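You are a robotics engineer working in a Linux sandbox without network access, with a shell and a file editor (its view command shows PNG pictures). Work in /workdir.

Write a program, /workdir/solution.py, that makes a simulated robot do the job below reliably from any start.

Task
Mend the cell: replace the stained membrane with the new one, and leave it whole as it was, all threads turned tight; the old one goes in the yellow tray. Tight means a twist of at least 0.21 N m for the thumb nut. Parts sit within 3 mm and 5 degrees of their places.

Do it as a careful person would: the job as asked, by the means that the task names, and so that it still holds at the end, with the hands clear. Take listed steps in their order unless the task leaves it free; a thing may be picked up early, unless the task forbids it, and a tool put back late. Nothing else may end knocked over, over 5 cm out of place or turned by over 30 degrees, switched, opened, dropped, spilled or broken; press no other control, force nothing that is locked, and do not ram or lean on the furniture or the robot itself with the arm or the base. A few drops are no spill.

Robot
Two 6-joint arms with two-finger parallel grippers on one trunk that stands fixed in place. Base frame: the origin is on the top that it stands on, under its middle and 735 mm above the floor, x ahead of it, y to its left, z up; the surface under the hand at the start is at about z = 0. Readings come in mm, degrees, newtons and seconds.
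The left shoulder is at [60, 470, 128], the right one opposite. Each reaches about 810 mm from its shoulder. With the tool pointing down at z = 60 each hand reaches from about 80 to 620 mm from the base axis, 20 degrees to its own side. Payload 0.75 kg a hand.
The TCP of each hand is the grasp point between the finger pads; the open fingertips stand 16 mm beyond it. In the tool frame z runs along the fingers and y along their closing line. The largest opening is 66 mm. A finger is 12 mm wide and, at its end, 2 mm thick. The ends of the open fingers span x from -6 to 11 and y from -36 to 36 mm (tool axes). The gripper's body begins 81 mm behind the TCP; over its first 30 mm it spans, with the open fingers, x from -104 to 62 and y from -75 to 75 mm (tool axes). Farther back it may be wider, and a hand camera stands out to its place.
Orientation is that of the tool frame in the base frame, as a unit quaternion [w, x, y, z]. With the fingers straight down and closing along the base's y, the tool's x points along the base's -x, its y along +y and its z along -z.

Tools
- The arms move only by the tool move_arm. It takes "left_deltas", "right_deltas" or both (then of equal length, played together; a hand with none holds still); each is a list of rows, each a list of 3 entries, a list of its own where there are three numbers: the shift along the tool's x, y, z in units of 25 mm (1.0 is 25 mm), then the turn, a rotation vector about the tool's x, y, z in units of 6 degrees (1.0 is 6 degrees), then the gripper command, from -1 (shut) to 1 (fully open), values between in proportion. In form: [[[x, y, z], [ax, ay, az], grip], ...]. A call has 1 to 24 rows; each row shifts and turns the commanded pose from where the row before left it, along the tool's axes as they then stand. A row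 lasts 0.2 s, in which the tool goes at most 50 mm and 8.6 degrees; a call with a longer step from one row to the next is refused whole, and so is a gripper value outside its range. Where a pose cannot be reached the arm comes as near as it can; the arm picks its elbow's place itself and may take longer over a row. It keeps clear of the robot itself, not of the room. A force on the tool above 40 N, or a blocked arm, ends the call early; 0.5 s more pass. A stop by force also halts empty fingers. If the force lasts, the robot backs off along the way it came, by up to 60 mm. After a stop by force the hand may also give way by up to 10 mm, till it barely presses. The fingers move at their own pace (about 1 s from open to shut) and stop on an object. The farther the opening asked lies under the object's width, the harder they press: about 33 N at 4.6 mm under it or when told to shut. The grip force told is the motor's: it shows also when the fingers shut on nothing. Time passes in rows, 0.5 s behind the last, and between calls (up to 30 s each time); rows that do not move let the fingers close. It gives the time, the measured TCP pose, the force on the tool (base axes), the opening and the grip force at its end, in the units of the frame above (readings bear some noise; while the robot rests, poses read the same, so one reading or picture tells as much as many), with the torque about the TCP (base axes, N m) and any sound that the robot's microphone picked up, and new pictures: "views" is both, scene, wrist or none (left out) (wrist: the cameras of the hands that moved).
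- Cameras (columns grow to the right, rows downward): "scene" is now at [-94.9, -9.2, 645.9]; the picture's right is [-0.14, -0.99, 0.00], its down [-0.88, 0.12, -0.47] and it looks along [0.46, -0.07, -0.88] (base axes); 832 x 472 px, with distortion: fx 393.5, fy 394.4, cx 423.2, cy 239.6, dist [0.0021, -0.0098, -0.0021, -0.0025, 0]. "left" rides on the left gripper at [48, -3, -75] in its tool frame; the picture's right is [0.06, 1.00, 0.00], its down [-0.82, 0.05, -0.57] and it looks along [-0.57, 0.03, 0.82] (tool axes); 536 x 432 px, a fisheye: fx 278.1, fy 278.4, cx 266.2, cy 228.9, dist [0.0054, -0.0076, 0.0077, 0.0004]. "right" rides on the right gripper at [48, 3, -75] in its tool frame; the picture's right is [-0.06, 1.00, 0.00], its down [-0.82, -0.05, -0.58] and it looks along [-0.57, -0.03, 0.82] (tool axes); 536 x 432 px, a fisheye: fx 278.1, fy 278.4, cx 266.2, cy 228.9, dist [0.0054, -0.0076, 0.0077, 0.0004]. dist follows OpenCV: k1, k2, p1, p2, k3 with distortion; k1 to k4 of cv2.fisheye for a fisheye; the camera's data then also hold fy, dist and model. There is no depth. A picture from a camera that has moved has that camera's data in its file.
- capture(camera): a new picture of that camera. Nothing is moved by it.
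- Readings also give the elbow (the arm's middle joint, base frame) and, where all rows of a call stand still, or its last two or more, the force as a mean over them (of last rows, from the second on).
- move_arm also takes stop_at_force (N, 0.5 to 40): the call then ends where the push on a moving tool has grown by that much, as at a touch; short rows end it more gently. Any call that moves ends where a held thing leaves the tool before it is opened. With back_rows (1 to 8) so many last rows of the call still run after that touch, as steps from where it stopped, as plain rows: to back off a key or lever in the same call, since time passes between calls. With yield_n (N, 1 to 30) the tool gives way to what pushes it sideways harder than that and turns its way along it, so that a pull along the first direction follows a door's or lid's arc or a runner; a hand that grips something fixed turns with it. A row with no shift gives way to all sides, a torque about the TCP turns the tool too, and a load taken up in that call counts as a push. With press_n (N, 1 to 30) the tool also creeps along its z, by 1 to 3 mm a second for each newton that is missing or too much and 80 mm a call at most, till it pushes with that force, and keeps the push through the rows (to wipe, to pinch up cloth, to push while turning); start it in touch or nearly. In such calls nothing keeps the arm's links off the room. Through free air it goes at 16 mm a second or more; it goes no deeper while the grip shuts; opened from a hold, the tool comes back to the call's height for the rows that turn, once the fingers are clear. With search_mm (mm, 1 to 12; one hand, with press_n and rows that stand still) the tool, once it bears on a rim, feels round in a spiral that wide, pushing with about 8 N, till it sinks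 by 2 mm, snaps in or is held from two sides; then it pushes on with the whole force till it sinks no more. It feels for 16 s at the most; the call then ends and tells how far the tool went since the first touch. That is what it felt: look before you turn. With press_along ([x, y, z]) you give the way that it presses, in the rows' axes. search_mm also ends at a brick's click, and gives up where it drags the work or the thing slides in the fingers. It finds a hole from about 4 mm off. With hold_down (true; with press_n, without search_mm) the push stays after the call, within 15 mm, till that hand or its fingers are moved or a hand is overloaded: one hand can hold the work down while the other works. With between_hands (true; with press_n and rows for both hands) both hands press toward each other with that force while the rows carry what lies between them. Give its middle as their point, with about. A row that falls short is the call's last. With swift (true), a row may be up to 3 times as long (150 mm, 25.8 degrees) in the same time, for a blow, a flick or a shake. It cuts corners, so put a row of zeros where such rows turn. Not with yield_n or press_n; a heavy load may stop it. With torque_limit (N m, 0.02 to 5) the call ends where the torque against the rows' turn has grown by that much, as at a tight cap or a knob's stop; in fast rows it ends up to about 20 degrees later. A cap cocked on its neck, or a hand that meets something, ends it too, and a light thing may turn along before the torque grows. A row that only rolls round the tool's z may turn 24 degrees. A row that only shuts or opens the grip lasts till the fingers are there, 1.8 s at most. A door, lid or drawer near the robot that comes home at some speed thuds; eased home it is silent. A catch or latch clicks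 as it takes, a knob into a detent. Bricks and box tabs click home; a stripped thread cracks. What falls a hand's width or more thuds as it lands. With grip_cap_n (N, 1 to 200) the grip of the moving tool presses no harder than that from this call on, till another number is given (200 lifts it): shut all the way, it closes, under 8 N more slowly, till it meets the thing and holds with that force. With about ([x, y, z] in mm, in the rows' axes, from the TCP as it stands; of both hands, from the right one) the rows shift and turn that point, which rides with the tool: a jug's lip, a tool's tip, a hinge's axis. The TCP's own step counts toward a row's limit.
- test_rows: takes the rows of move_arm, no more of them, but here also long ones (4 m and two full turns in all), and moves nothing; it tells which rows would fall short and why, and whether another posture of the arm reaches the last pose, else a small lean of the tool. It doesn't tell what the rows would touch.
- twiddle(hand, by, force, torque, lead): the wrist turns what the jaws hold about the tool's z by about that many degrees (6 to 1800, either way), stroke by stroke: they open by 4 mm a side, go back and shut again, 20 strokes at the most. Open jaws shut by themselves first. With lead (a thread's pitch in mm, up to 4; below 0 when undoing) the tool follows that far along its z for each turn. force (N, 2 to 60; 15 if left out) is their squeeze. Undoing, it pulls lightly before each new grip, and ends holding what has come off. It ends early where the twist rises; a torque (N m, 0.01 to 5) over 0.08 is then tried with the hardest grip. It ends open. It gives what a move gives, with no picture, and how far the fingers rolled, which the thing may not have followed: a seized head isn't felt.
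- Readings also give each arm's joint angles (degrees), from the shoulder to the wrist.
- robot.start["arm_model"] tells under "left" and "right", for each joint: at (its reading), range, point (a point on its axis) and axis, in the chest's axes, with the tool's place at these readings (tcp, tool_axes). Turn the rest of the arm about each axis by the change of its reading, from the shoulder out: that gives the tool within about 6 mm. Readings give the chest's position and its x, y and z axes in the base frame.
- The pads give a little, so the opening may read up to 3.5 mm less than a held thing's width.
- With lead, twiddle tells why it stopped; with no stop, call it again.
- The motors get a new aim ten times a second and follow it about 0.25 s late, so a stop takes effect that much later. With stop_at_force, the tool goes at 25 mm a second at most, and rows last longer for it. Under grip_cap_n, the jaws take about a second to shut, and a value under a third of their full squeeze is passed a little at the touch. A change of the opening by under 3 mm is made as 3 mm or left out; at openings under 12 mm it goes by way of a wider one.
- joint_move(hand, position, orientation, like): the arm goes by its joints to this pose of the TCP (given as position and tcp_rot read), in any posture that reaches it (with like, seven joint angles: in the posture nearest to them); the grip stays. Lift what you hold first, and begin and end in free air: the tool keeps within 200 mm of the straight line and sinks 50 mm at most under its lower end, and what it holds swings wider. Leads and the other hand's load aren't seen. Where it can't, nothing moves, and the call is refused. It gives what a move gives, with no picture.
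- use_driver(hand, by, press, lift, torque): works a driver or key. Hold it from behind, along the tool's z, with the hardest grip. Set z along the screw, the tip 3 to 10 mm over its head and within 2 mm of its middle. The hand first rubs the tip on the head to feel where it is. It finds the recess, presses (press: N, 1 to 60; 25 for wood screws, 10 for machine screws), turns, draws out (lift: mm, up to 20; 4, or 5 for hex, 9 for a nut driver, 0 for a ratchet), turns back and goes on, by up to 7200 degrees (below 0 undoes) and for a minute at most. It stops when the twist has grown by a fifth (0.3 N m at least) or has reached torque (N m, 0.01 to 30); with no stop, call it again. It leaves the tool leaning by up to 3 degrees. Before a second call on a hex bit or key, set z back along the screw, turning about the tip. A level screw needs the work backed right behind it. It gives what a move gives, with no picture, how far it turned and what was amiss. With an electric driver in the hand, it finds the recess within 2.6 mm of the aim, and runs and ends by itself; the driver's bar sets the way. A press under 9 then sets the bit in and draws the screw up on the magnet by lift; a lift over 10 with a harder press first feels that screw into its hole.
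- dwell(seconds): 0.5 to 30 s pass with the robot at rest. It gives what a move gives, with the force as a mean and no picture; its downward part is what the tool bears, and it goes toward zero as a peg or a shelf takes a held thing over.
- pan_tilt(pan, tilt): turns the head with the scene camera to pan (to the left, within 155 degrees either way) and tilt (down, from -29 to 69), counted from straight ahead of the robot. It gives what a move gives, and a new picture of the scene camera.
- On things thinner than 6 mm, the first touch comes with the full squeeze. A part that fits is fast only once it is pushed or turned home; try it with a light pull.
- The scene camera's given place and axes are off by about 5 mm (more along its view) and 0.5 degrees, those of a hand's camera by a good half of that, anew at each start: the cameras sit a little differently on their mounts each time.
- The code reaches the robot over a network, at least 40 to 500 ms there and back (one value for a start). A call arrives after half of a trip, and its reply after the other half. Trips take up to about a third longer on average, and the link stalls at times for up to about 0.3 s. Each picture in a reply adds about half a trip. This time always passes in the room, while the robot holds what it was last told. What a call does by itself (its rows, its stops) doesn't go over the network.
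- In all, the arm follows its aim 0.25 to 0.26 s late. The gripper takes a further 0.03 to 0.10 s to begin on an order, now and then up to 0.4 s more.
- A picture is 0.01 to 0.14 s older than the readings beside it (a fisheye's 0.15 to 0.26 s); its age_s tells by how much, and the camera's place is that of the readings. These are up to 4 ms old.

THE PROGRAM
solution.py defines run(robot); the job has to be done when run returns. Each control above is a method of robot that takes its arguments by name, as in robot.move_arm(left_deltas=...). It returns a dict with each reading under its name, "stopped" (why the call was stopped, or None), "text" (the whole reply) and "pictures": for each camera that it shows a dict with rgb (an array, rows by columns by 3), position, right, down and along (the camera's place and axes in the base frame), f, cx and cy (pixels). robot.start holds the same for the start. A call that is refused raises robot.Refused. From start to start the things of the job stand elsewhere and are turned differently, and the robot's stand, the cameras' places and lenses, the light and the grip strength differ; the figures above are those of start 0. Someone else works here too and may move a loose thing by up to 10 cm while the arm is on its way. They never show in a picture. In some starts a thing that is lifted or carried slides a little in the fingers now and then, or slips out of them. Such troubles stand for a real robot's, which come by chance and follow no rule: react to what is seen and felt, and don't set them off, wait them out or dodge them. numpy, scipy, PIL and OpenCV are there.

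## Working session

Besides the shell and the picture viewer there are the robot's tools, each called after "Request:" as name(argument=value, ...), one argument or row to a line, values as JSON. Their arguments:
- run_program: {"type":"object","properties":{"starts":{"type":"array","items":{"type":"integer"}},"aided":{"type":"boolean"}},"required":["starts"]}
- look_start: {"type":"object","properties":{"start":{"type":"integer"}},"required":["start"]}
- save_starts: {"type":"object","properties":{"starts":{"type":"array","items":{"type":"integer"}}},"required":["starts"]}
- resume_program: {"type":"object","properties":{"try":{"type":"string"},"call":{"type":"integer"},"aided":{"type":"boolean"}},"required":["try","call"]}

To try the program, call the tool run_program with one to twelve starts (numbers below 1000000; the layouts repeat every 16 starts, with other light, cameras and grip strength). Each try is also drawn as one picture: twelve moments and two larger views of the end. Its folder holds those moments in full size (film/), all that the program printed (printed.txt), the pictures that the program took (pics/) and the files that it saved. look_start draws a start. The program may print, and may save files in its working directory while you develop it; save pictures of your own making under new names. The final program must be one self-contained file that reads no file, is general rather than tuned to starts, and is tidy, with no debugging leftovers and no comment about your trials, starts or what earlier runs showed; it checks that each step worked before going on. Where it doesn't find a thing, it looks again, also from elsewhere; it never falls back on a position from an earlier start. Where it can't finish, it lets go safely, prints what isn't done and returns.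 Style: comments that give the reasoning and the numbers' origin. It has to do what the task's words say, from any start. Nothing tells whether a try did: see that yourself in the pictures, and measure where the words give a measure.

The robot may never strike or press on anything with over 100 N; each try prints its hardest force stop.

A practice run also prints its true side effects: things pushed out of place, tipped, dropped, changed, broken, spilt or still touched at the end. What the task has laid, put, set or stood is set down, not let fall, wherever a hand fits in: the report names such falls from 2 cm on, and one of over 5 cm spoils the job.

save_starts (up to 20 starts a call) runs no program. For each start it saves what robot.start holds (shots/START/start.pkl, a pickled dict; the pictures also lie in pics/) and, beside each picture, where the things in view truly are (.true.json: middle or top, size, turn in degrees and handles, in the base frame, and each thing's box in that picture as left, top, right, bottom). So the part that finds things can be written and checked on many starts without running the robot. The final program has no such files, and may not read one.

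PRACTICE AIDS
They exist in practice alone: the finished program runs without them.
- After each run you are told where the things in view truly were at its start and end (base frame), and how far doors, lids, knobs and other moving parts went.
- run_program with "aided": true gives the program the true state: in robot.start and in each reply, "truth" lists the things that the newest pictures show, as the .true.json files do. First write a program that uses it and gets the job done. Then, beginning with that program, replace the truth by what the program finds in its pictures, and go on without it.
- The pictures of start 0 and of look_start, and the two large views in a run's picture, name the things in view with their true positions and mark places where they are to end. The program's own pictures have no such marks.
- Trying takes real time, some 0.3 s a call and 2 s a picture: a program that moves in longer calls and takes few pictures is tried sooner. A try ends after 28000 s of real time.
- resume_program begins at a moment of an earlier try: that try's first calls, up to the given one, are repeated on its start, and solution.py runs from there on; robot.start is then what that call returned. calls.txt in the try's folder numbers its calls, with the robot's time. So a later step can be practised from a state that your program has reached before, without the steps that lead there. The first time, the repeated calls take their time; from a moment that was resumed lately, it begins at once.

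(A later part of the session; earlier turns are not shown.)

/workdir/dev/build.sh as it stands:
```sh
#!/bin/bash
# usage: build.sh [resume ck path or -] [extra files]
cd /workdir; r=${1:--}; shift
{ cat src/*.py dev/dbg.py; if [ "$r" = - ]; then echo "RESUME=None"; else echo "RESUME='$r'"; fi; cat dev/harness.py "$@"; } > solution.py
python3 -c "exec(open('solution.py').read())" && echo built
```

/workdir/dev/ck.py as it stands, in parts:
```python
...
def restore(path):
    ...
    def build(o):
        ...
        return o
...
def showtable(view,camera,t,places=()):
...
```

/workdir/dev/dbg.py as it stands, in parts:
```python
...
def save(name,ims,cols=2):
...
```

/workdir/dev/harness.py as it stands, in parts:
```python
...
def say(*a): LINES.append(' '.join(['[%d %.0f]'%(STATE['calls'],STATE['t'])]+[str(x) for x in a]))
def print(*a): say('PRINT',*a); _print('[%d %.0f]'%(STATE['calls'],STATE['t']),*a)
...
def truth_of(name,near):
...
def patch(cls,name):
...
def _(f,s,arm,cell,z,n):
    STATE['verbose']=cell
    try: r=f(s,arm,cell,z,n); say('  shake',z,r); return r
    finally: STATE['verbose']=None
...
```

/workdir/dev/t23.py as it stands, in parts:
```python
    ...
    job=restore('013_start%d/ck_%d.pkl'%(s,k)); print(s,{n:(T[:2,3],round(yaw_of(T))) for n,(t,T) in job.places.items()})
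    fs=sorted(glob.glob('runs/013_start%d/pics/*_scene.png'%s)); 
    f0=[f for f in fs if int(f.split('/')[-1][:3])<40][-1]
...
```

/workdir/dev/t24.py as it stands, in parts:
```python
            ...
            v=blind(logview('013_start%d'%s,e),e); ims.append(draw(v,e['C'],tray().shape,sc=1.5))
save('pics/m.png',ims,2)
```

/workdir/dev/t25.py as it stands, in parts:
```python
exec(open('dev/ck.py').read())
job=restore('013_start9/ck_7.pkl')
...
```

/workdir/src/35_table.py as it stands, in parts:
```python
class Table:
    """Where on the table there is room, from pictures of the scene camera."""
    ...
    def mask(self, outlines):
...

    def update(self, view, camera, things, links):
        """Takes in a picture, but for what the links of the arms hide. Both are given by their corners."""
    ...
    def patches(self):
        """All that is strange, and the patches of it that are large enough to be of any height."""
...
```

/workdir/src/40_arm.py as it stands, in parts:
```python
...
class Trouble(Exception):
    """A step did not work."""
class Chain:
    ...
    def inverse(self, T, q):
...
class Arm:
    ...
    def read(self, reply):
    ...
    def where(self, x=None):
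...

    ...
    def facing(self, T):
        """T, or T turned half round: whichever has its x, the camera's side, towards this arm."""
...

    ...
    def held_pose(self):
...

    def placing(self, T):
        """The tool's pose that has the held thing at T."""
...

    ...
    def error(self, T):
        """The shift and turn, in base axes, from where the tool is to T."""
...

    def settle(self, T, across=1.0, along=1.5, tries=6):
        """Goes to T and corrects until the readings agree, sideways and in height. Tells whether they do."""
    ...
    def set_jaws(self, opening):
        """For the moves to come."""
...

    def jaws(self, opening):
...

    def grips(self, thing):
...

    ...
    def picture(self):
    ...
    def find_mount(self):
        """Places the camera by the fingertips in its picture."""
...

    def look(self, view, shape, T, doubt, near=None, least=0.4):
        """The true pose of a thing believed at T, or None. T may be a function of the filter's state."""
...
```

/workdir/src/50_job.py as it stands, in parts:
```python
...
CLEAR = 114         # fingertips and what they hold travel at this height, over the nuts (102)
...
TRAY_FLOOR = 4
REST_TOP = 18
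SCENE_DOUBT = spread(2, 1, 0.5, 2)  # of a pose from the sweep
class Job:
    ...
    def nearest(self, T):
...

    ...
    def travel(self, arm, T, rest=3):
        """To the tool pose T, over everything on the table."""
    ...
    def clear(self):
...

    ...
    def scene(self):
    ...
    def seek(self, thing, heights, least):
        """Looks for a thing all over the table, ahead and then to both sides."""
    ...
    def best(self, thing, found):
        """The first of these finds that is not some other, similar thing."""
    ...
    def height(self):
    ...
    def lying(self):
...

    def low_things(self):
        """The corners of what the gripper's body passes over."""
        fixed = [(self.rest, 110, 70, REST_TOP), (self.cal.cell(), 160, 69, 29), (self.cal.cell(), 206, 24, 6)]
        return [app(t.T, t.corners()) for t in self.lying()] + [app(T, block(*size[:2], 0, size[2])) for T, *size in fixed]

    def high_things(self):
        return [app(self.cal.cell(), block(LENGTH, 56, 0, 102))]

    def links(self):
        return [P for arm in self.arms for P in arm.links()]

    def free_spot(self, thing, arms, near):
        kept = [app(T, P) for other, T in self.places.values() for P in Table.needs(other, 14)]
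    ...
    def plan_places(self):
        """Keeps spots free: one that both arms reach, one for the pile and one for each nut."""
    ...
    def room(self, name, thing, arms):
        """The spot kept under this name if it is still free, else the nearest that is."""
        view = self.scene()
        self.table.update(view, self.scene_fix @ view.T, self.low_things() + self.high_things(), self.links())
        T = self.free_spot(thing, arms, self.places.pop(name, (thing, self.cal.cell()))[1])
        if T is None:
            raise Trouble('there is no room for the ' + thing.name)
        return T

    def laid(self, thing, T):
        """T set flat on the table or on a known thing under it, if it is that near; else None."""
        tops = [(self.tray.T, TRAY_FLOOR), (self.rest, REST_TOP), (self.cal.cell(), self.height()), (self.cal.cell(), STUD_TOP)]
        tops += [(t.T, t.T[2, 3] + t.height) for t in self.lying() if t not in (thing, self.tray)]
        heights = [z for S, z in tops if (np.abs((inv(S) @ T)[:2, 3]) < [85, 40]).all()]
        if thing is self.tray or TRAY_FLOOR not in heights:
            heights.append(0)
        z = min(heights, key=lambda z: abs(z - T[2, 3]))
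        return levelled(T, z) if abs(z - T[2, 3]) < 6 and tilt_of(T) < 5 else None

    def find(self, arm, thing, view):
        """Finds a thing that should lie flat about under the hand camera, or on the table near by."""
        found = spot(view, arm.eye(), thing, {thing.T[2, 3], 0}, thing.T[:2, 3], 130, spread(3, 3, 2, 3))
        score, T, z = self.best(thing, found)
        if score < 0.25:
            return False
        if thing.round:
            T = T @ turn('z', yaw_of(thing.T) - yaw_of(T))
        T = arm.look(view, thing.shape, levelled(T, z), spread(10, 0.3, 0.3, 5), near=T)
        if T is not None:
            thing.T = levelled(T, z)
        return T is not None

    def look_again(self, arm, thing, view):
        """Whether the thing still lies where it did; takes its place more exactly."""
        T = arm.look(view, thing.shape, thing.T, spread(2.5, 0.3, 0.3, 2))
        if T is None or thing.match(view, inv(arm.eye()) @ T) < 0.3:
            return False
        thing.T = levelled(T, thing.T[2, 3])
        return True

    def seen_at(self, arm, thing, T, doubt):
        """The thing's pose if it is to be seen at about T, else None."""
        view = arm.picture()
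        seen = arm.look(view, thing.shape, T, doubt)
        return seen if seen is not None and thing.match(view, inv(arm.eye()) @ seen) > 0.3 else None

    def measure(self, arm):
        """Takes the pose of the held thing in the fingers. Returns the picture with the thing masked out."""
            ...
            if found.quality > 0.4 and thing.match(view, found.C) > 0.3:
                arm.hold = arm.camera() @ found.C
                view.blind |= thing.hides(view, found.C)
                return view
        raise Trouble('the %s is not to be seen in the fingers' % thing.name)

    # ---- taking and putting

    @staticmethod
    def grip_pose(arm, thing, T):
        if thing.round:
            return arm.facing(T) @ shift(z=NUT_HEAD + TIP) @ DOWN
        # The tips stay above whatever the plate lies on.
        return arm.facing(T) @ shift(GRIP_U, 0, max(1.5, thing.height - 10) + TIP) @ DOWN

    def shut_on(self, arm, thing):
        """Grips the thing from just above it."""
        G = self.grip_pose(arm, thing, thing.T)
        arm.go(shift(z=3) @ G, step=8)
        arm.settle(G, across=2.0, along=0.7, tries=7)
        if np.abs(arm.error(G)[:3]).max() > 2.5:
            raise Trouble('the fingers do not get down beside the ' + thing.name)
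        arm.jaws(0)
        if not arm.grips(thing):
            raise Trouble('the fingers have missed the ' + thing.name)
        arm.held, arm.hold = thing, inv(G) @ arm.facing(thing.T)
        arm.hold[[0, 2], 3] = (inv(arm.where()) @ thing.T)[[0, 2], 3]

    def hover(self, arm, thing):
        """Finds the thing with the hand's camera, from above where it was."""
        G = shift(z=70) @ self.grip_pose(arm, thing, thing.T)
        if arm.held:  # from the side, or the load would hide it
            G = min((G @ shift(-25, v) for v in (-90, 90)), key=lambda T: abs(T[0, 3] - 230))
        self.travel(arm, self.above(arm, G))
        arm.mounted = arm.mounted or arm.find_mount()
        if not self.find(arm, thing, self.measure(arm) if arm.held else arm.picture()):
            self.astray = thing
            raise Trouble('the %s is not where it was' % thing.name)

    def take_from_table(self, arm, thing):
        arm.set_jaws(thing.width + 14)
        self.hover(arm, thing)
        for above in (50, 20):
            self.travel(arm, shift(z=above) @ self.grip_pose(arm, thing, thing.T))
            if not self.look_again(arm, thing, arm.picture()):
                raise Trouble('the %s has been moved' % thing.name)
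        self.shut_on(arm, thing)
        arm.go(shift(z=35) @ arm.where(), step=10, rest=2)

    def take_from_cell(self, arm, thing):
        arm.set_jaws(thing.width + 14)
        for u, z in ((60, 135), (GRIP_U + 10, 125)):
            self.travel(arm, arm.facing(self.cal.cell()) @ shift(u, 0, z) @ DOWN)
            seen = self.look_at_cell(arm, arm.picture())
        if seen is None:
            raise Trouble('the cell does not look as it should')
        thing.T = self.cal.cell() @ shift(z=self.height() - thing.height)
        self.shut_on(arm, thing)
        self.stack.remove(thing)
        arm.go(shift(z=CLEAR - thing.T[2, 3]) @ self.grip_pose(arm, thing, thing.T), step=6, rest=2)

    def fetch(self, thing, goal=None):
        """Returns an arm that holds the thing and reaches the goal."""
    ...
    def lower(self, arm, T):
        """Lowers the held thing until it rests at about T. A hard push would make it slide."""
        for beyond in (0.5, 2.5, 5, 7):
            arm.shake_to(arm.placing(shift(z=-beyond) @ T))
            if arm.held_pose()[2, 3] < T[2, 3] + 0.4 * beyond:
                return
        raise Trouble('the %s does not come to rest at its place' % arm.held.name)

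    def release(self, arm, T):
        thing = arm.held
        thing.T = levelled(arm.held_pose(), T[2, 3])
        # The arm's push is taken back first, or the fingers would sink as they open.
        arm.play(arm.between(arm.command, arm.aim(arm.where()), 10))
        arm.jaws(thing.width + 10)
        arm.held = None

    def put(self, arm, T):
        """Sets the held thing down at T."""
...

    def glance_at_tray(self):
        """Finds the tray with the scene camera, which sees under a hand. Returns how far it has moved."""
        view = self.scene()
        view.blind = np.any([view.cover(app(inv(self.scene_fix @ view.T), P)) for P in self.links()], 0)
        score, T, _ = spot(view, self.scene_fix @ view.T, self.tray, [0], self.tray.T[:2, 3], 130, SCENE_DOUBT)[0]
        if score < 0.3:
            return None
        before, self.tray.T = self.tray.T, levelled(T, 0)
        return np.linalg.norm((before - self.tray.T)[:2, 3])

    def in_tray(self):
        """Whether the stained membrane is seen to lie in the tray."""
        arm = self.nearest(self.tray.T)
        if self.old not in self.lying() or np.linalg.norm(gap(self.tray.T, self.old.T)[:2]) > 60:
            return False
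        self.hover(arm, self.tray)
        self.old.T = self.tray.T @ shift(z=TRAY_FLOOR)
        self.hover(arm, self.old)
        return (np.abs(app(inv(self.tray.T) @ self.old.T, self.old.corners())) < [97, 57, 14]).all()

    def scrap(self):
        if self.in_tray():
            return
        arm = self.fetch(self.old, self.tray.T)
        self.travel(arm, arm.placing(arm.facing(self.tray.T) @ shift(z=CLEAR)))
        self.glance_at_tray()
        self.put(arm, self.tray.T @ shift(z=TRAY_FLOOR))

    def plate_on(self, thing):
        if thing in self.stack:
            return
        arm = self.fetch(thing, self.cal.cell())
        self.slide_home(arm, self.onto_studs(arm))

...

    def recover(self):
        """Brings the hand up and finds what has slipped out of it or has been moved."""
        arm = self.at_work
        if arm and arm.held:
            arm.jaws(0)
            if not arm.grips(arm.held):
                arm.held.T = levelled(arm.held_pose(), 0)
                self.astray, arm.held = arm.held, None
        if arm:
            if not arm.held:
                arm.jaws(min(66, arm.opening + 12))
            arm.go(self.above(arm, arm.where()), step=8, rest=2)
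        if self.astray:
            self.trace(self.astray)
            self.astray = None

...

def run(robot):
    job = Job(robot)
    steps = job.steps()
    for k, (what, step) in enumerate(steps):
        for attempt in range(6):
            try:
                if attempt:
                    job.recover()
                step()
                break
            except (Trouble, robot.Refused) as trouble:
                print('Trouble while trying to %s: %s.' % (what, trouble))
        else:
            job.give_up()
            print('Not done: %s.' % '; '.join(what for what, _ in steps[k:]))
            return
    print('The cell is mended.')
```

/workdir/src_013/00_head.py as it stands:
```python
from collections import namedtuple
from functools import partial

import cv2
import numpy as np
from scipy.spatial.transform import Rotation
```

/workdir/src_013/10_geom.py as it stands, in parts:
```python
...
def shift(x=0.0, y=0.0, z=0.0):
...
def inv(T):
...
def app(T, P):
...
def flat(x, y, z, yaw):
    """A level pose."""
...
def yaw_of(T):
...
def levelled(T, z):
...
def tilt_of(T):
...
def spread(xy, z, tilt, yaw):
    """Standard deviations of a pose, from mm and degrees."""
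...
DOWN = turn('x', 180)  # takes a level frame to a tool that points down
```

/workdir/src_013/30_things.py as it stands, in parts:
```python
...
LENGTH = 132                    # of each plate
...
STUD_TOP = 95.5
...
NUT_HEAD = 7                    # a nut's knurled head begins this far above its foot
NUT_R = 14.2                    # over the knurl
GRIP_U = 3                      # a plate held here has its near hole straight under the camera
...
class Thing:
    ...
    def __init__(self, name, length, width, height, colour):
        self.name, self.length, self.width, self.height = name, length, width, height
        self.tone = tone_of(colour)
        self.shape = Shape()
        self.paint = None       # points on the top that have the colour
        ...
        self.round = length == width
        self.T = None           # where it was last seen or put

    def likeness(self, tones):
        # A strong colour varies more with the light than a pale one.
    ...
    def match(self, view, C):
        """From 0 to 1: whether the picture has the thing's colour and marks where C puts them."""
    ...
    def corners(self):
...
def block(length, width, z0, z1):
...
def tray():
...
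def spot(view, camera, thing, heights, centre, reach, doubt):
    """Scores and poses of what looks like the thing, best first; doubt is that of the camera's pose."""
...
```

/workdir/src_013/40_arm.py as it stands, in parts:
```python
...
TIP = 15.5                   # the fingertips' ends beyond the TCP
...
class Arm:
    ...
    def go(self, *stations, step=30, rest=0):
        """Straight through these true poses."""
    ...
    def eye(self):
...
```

```bash
cd /workdir; python3 - <<'EOF'
s=open('src/30_things.py').read()
s=s.replace('''        self.T = None           # where it was last seen or put
''','''        self.T = None           # where it was last seen or put
        self.flat = True        # whether it lies flat on something of known height
''')
open('src/30_things.py','w').write(s)
s=open('src/50_job.py').read()
def sub(a,b,new):
    global s
    i=s.index(a); j=s.index(b,i)
    s=s[:i]+new+s[j:]
s=s.replace("if arm.held_pose()[2, 3] < T[2, 3] + 0.4 * beyond:","if arm.held_pose()[2, 3] < T[2, 3] + 0.5 + 0.4 * beyond:")
sub("    def laid(self","    def find(self",'''    def lay(self, thing, T):
        """Takes in that a thing is at T; flat on the table or on a known thing, if it is that near."""
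        cell = self.cal.cell()
        tops = [(self.tray.T, TRAY_FLOOR), (self.rest, REST_TOP), (cell, self.height()), (cell, STUD_TOP)]
        tops += [(t.T, t.T[2, 3] + t.height) for t in self.lying() if t not in (thing, self.tray) and t.flat]
        heights = [z for S, z in tops if (np.abs((inv(S) @ T)[:2, 3]) < [85, 45]).all()]
        if thing is self.tray or TRAY_FLOOR not in heights:
            heights.append(0)
        z = min(heights, key=lambda z: abs(z - T[2, 3]))
        thing.flat = abs(z - T[2, 3]) < 5 and tilt_of(T) < (12 if thing.round else 4)
        thing.T = levelled(T, z) if thing.flat else T

''')
sub("    def look_again(self","    def seen_at(self",'''    def look_again(self, arm, thing, view):
        """Whether the thing still lies where it did; takes its place more exactly."""
        T = arm.look(view, thing.shape, thing.T, spread(2.5, 0.3, 0.3, 2) if thing.flat else spread(3, 3, 4, 3))
        if T is None or thing.match(view, inv(arm.eye()) @ T) < 0.3:
            return False
        if thing.flat:
            thing.T = levelled(T, thing.T[2, 3])
        else:
            self.lay(thing, T)
        return True

''')
sub("    @staticmethod\n    def grip_pose","    def take_from_cell",'''    @staticmethod
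    def grip_pose(arm, thing, T):
        if thing.round:
            return arm.facing(T) @ shift(z=NUT_HEAD + TIP) @ DOWN
        # The tips stay above whatever the plate lies on, also on the low side of one that leans.
        return arm.facing(T) @ shift(GRIP_U, 0, max(1.5, thing.height - 10, 7 * abs(T[2, 1])) + TIP) @ DOWN

    def shut_on(self, arm, thing):
        """Grips the thing from just above it."""
        G = self.grip_pose(arm, thing, thing.T)
        arm.go(G @ shift(z=-3), step=8)
        arm.settle(G, across=2.0, along=0.7, tries=7)
        if np.abs(arm.error(G)[:3]).max() > (2.5 if thing.flat else 5):
            raise Trouble('the fingers do not get down beside the ' + thing.name)
        arm.jaws(0)
        if not arm.grips(thing):
            raise Trouble('the fingers have missed the ' + thing.name)
        arm.held, arm.hold = thing, inv(G) @ arm.facing(thing.T)
        arm.hold[[0, 2], 3] = (inv(arm.where()) @ thing.T)[[0, 2], 3]

    def hover(self, arm, thing):
        """Finds the thing with the hand's camera, from above where it was."""
        G = shift(z=70) @ self.grip_pose(arm, thing, thing.T)
        if arm.held:  # from the side, or the load would hide it
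            G = min((G @ shift(-25, v) for v in (-90, 90)), key=lambda T: abs(T[0, 3] - 230))
        self.travel(arm, self.above(arm, G))
        arm.mounted = arm.mounted or arm.find_mount()
        find = self.find if thing.flat else self.look_again
        if not find(arm, thing, self.measure(arm) if arm.held else arm.picture()):
            self.astray = thing
            raise Trouble('the %s is not where it was' % thing.name)

    def take_from_table(self, arm, thing):
        arm.set_jaws(thing.width + 14)
        self.hover(arm, thing)
        for above in (50, 20):
            self.travel(arm, self.grip_pose(arm, thing, thing.T) @ shift(z=-above))
            if not self.look_again(arm, thing, arm.picture()):
                raise Trouble('the %s has been moved' % thing.name)
        self.shut_on(arm, thing)
        arm.go(shift(z=35) @ arm.where(), step=10, rest=2)

''')
s=s.replace('''        thing.T = self.cal.cell() @ shift(z=self.height() - thing.height)
''','''        thing.T, thing.flat = self.cal.cell() @ shift(z=self.height() - thing.height), True
''')
s=s.replace('''        thing.T = levelled(arm.held_pose(), T[2, 3])
        # The arm's push''','''        thing.T, thing.flat = levelled(arm.held_pose(), T[2, 3]), True
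        # The arm's push''')
sub("    def glance_at_tray(self","    def in_tray(self",'''    def glance_at_tray(self):
        """Finds the tray with the scene camera, which sees in under the hand."""
        view = self.scene()
        camera = self.scene_fix @ view.T
        score, T, _ = spot(view, camera, self.tray, [0], self.tray.T[:2, 3], 130, SCENE_DOUBT)[0]
        if score > 0.25:
            self.tray.T = levelled(T, 0)
        return score > 0.25

''')
sub("    def scrap(self","    def plate_on(self",'''    def scrap(self):
        if self.in_tray():
            return
        arm = self.fetch(self.old, self.tray.T)
        for aside in (0, 90):
            self.travel(arm, shift(x=aside / 2, y=arm.sign * aside) @ arm.placing(arm.facing(self.tray.T) @ shift(z=CLEAR)))
            if self.glance_at_tray():
                return self.put(arm, self.tray.T @ shift(z=TRAY_FLOOR))
        self.astray = self.tray
        raise Trouble('the yellow tray is not where it was')

''')
s=s.replace('''        if T is None:
            raise Trouble('the %s is not to be seen on its stud' % thing.name)
''','''        if T is None:
            self.astray = thing
            raise Trouble('the %s is not to be seen on its stud' % thing.name)
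''')
sub("    def recover(self","def run(robot)",'''    def raise_hand(self):
        """Brings the hand up. What has slipped out of it, or does not come along, is then astray."""
        arm = self.at_work
        if arm is None:
            return
        if arm.held:
            arm.jaws(0)
            here, thing = arm.where(), arm.held
            thing.T = arm.held_pose()
            if arm.grips(thing):
                arm.go(self.above(arm, here), step=8, rest=2)
                if arm.error(self.above(arm, here))[2] < 10:
                    return
                arm.go(here, step=8)
            self.astray, arm.held = thing, None
        if arm.opening > 3:
            arm.jaws(min(66, arm.opening + 12))
        arm.go(self.above(arm, arm.where()), step=8, rest=2)

    def scan(self, thing):
        """Looks with a hand's camera, from several sides, for a thing that may have fallen in any way."""
        arm = self.nearest(thing.T)
        if arm.held:
            return False
        arm.set_jaws(66)
        for u, v in ((20, 0), (50, 60), (50, -60)):
            self.travel(arm, arm.facing(levelled(thing.T, 0)) @ shift(u, v, 160) @ DOWN)
            arm.mounted = arm.mounted or arm.find_mount()
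            view = arm.picture()
            heights = [0] if thing is self.tray else [0, 20, 40, 65, 90]
            score, T, _ = self.best(thing, spot(view, arm.eye(), thing, heights, thing.T[:2, 3], 130, spread(5, 9, 10, 5)))
            if score > 0.35:
                self.lay(thing, T)
                return True
        return False

    def trace(self, thing):
        """Finds a thing that has slipped or been moved, and takes in whether it is on the cell."""
        if thing in self.screwed:
            self.screwed.remove(thing)
        if not self.scan(thing):
            self.clear()
            self.seek(thing, [0] if thing is self.tray else [0, 20, 40], 0.15)
            if not self.scan(thing) and not any(arm.held for arm in self.arms):
                raise Trouble('the %s is not to be found' % thing.name)
        x, y, z = app(inv(self.cal.cell()), thing.T[:3, 3])
        if thing.round and np.hypot(x - thing.u, y) < 4 and self.height() - 5 < z < STUD_TOP + 3:
            self.screwed.append(thing)
        elif not thing.round and np.hypot(x, y) < 4 and thing.flat and z == self.height():
            self.stack.append(thing)

    def recover(self):
        self.raise_hand()
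        if self.astray:
            self.trace(self.astray)
            self.astray = None

    def set_down(self):
        """Puts what the hand still holds on a free spot."""
        arm = self.at_work
        T = self.free_spot(arm.held, [arm], levelled(arm.held_pose(), 0)) if arm and arm.held else None
        if T is not None:
            self.travel(arm, arm.placing(shift(z=20) @ arm.facing(T)))
            arm.go(arm.placing(arm.facing(T)), step=4, rest=3)
            self.release(arm, T)

    def give_up(self):
        for action in (self.raise_hand, self.set_down, self.raise_hand, self.clear):
            with suppress(Trouble, self.robot.Refused):
                action()


''')
s=s.replace("for attempt in range(6):\n            try:","for attempt in range(8):\n            try:")
open('src/50_job.py','w').write(s)
s=open('src/00_head.py').read()
s=s.replace("from functools import partial","from contextlib import suppress\nfrom functools import partial")
open('src/00_head.py','w').write(s)
EOF
cat > dev/t26.py <<'EOF'
exec(open('dev/ck.py').read())
class R:
    def __init__(s): s.f=None
    def capture(s,camera):
        j=json.load(open(s.f[:-4]+'.json')); return dict(pictures=dict(scene=dict(j,rgb=np.array(Image.open(s.f).convert('RGB')))))
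ims=[]
for s in (3,10,6,4,1,2,9,7):
    job=restore('013_start%d/ck_1.pkl'%s); job.robot=R(); job.table=Table()
    fs=sorted(glob.glob('runs/013_start%d/pics/*_scene.png'%s)); 
    job.robot.f=fs[3]; v=job.scene()
    for a in job.arms: a.q=a.chain.inverse(flat(200,a.sign*330,270,a.sign*110)@DOWN,a.q)
    t0=time.time()
    job.table.update(v,job.scene_fix@v.T,job.low_things()+job.high_things(),job.links()); job.plan_places()
    print(s,time.time()-t0,{n:(T[:2,3],round(yaw_of(T))) for n,(t,T) in job.places.items()})
    t=job.table; a,b=t.patches(); t.taken=t.mask(job.low_things())|a; t.tall=b
    t.paint=lambda m,P:m.__ior__(t.mask([P]))
    ims.append(showtable(v,job.scene_fix@v.T,t,job.places.values()))
save('pics/m.png',ims,3)
EOF
python3 dev/t26.py
```

```text
3 3.1695220470428467 {'pile': (array([146., 140.]), 90), 'first thumb nut': (array([148., 236.]), 90), 'second thumb nut': (array([ 66., 180.]), 90)}
10 3.0706193447113037 {'between': (array([200., -56.]), 90), 'pile': (array([ 132., -158.]), 90), 'first thumb nut': (array([214.,  46.]), 70), 'second thumb nut': (array([ 126., -254.]), 90)}
6 2.9824838638305664 {'between': (array([196.,  34.]), 90), 'pile': (array([152., 182.]), 90), 'first thumb nut': (array([178., -62.]), 90), 'second thumb nut': (array([ 120., -158.]), 90)}
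4 3.4207651615142822 {'between': (array([190.,  34.]), 90), 'pile': (array([150., 182.]), 90), 'first thumb nut': (array([304., 214.]), 90), 'second thumb nut': (array([192., -62.]), 90)}
1 2.4385881423950195 {'pile': (array([204., 212.]), 90), 'first thumb nut': (array([124., 252.]), 90), 'second thumb nut': (array([  72., -170.]), 90)}
2 2.313293695449829 {'pile': (array([ 192., -100.]), 90), 'first thumb nut': (array([ 112., -166.]), 90), 'second thumb nut': (array([ 118., -210.]), 90)}
9 2.364708423614502 {'pile': (array([190., 260.]), 89), 'first thumb nut': (array([308., 216.]), 89), 'second thumb nut': (array([190., -52.]), 89)}
7 2.3349831104278564 {'pile': (array([264., 254.]), 91), 'first thumb nut': (array([ 80., 168.]), 91), 'second thumb nut': (array([  72., -172.]), 91)}
```

View /workdir/pics/m.png

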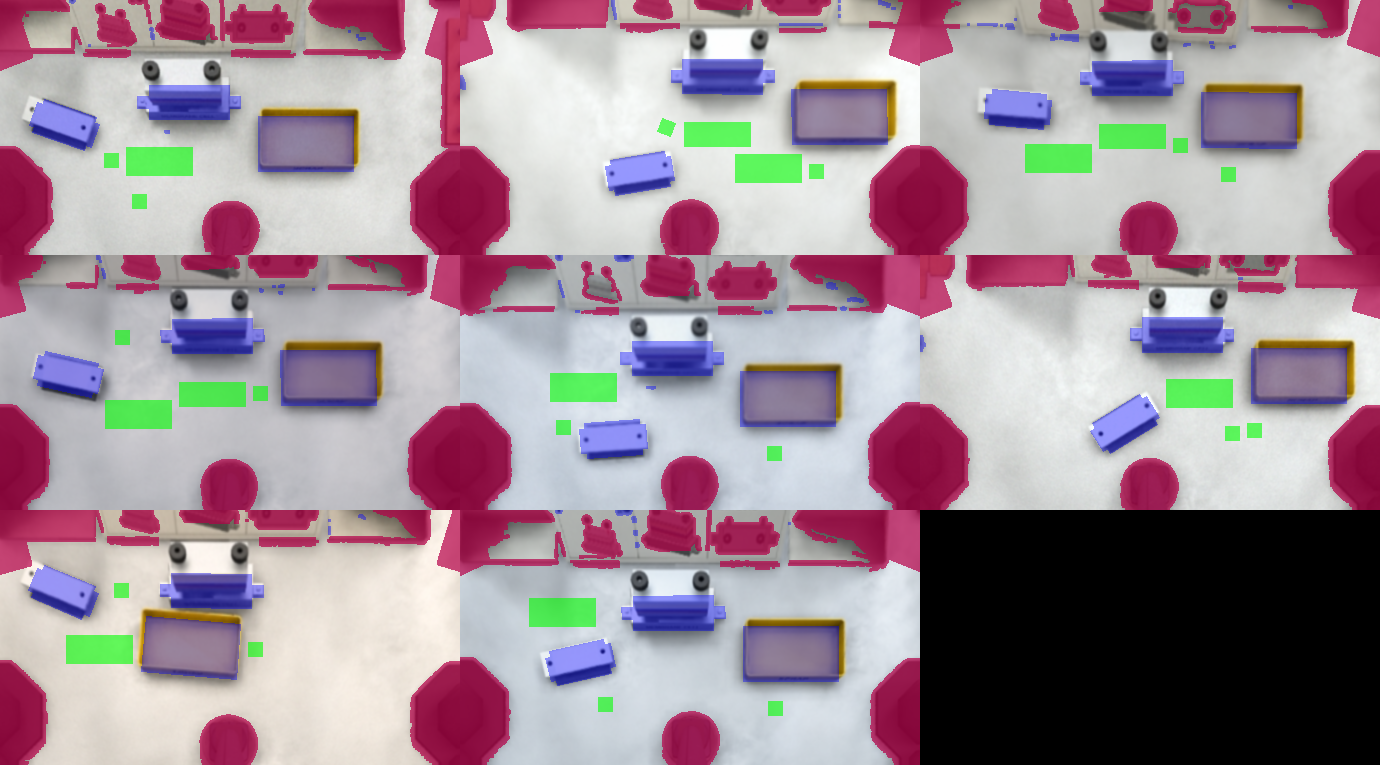

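```bash
cd /workdir; python3 - <<'EOF'
s=open('src/50_job.py').read()
def sub(a,b,new):
    global s
    i=s.index(a); j=s.index(b,i)
    s=s[:i]+new+s[j:]
sub("    def low_things(self","    def links(self",'''    def low_things(self):
        """The corners of what the gripper's body passes over; it stays 98 mm above the table."""
        cell = self.cal.cell()
        fixed = [(self.rest, 110, 70, REST_TOP), (cell, 160, 69, 29), (cell, 206, 24, 6), (cell, LENGTH, 56, 85),
                 (np.eye(4), 100, 100, 20)]  # the last is the foot of the camera's mast
        return [app(t.T, t.corners()) for t in self.lying()] + [app(T, block(a, b, 0, top)) for T, a, b, top in fixed]

    def high_things(self):
        """The studs with their nuts, and the mast."""
        return [app(self.cal.cell(), block(LENGTH, 2 * NUT_R, 0, 102)), block(60, 60, 0, 102)]

''')
open('src/50_job.py','w').write(s)
EOF
python3 dev/t26.py; cat >> dev/harness.py <<'EOF'
@patch(_Job,'lay')
def _(f,s,thing,T):
    f(s,thing,T); say('  lay',thing.name,T[:3,3].round(1),'yaw %.0f tilt %.0f'%(yaw_of(T),tilt_of(T)),'flat',thing.flat,thing.T[2,3].round(1),truth_of(thing.name,T))
EOF
sed -i "s/try: r=f(s,arm,cell,z,n); say('  shake',z,r); return r/try: r=f(s,arm,cell,z,n); say('  shake',z,None if r is None else gap(cell,r)[:2]); return r/" dev/harness.py
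cat >> dev/harness.py <<'EOF'
@patch(Arm,'rise')
def _(f,s,mm):
    r=f(s,mm); say('  rise %.1f -> %.1f'%(mm,r)); return r
EOF
dev/build.sh -
```

```text
3 2.0630640983581543 {'between': (array([162.,  64.]), 90), 'pile': (array([ 94., 158.]), 90), 'first thumb nut': (array([176., 192.]), 70), 'second thumb nut': (array([164., -32.]), 90)}
10 1.9901957511901855 {'between': (array([214., -52.]), 90), 'pile': (array([124., -92.]), 90), 'first thumb nut': (array([ 214., -148.]), 90), 'second thumb nut': (array([ 126., -188.]), 90)}
6 2.1588714122772217 {'between': (array([210.,  34.]), 90), 'pile': (array([142., 128.]), 90), 'first thumb nut': (array([230., 160.]), 70), 'second thumb nut': (array([212., -62.]), 90)}
4 2.051973819732666 {'between': (array([204.,  34.]), 90), 'pile': (array([136., 128.]), 90), 'first thumb nut': (array([296., 212.]), 90), 'second thumb nut': (array([206., -62.]), 90)}
1 1.4981977939605713 {'pile': (array([160.,   4.]), 90), 'first thumb nut': (array([252., 212.]), 90), 'second thumb nut': (array([  72., -142.]), 90)}
2 1.5978500843048096 {'pile': (array([206., -90.]), 90), 'first thumb nut': (array([126., -50.]), 90), 'second thumb nut': (array([ 126., -130.]), 90)}
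9 1.5584356784820557 {'pile': (array([190., 260.]), 89), 'first thumb nut': (array([308., 216.]), 89), 'second thumb nut': (array([204., -54.]), 89)}
7 1.505732536315918 {'pile': (array([160.,  32.]), 91), 'first thumb nut': (array([262., 212.]), 91), 'second thumb nut': (array([162., -64.]), 91)}
built
```

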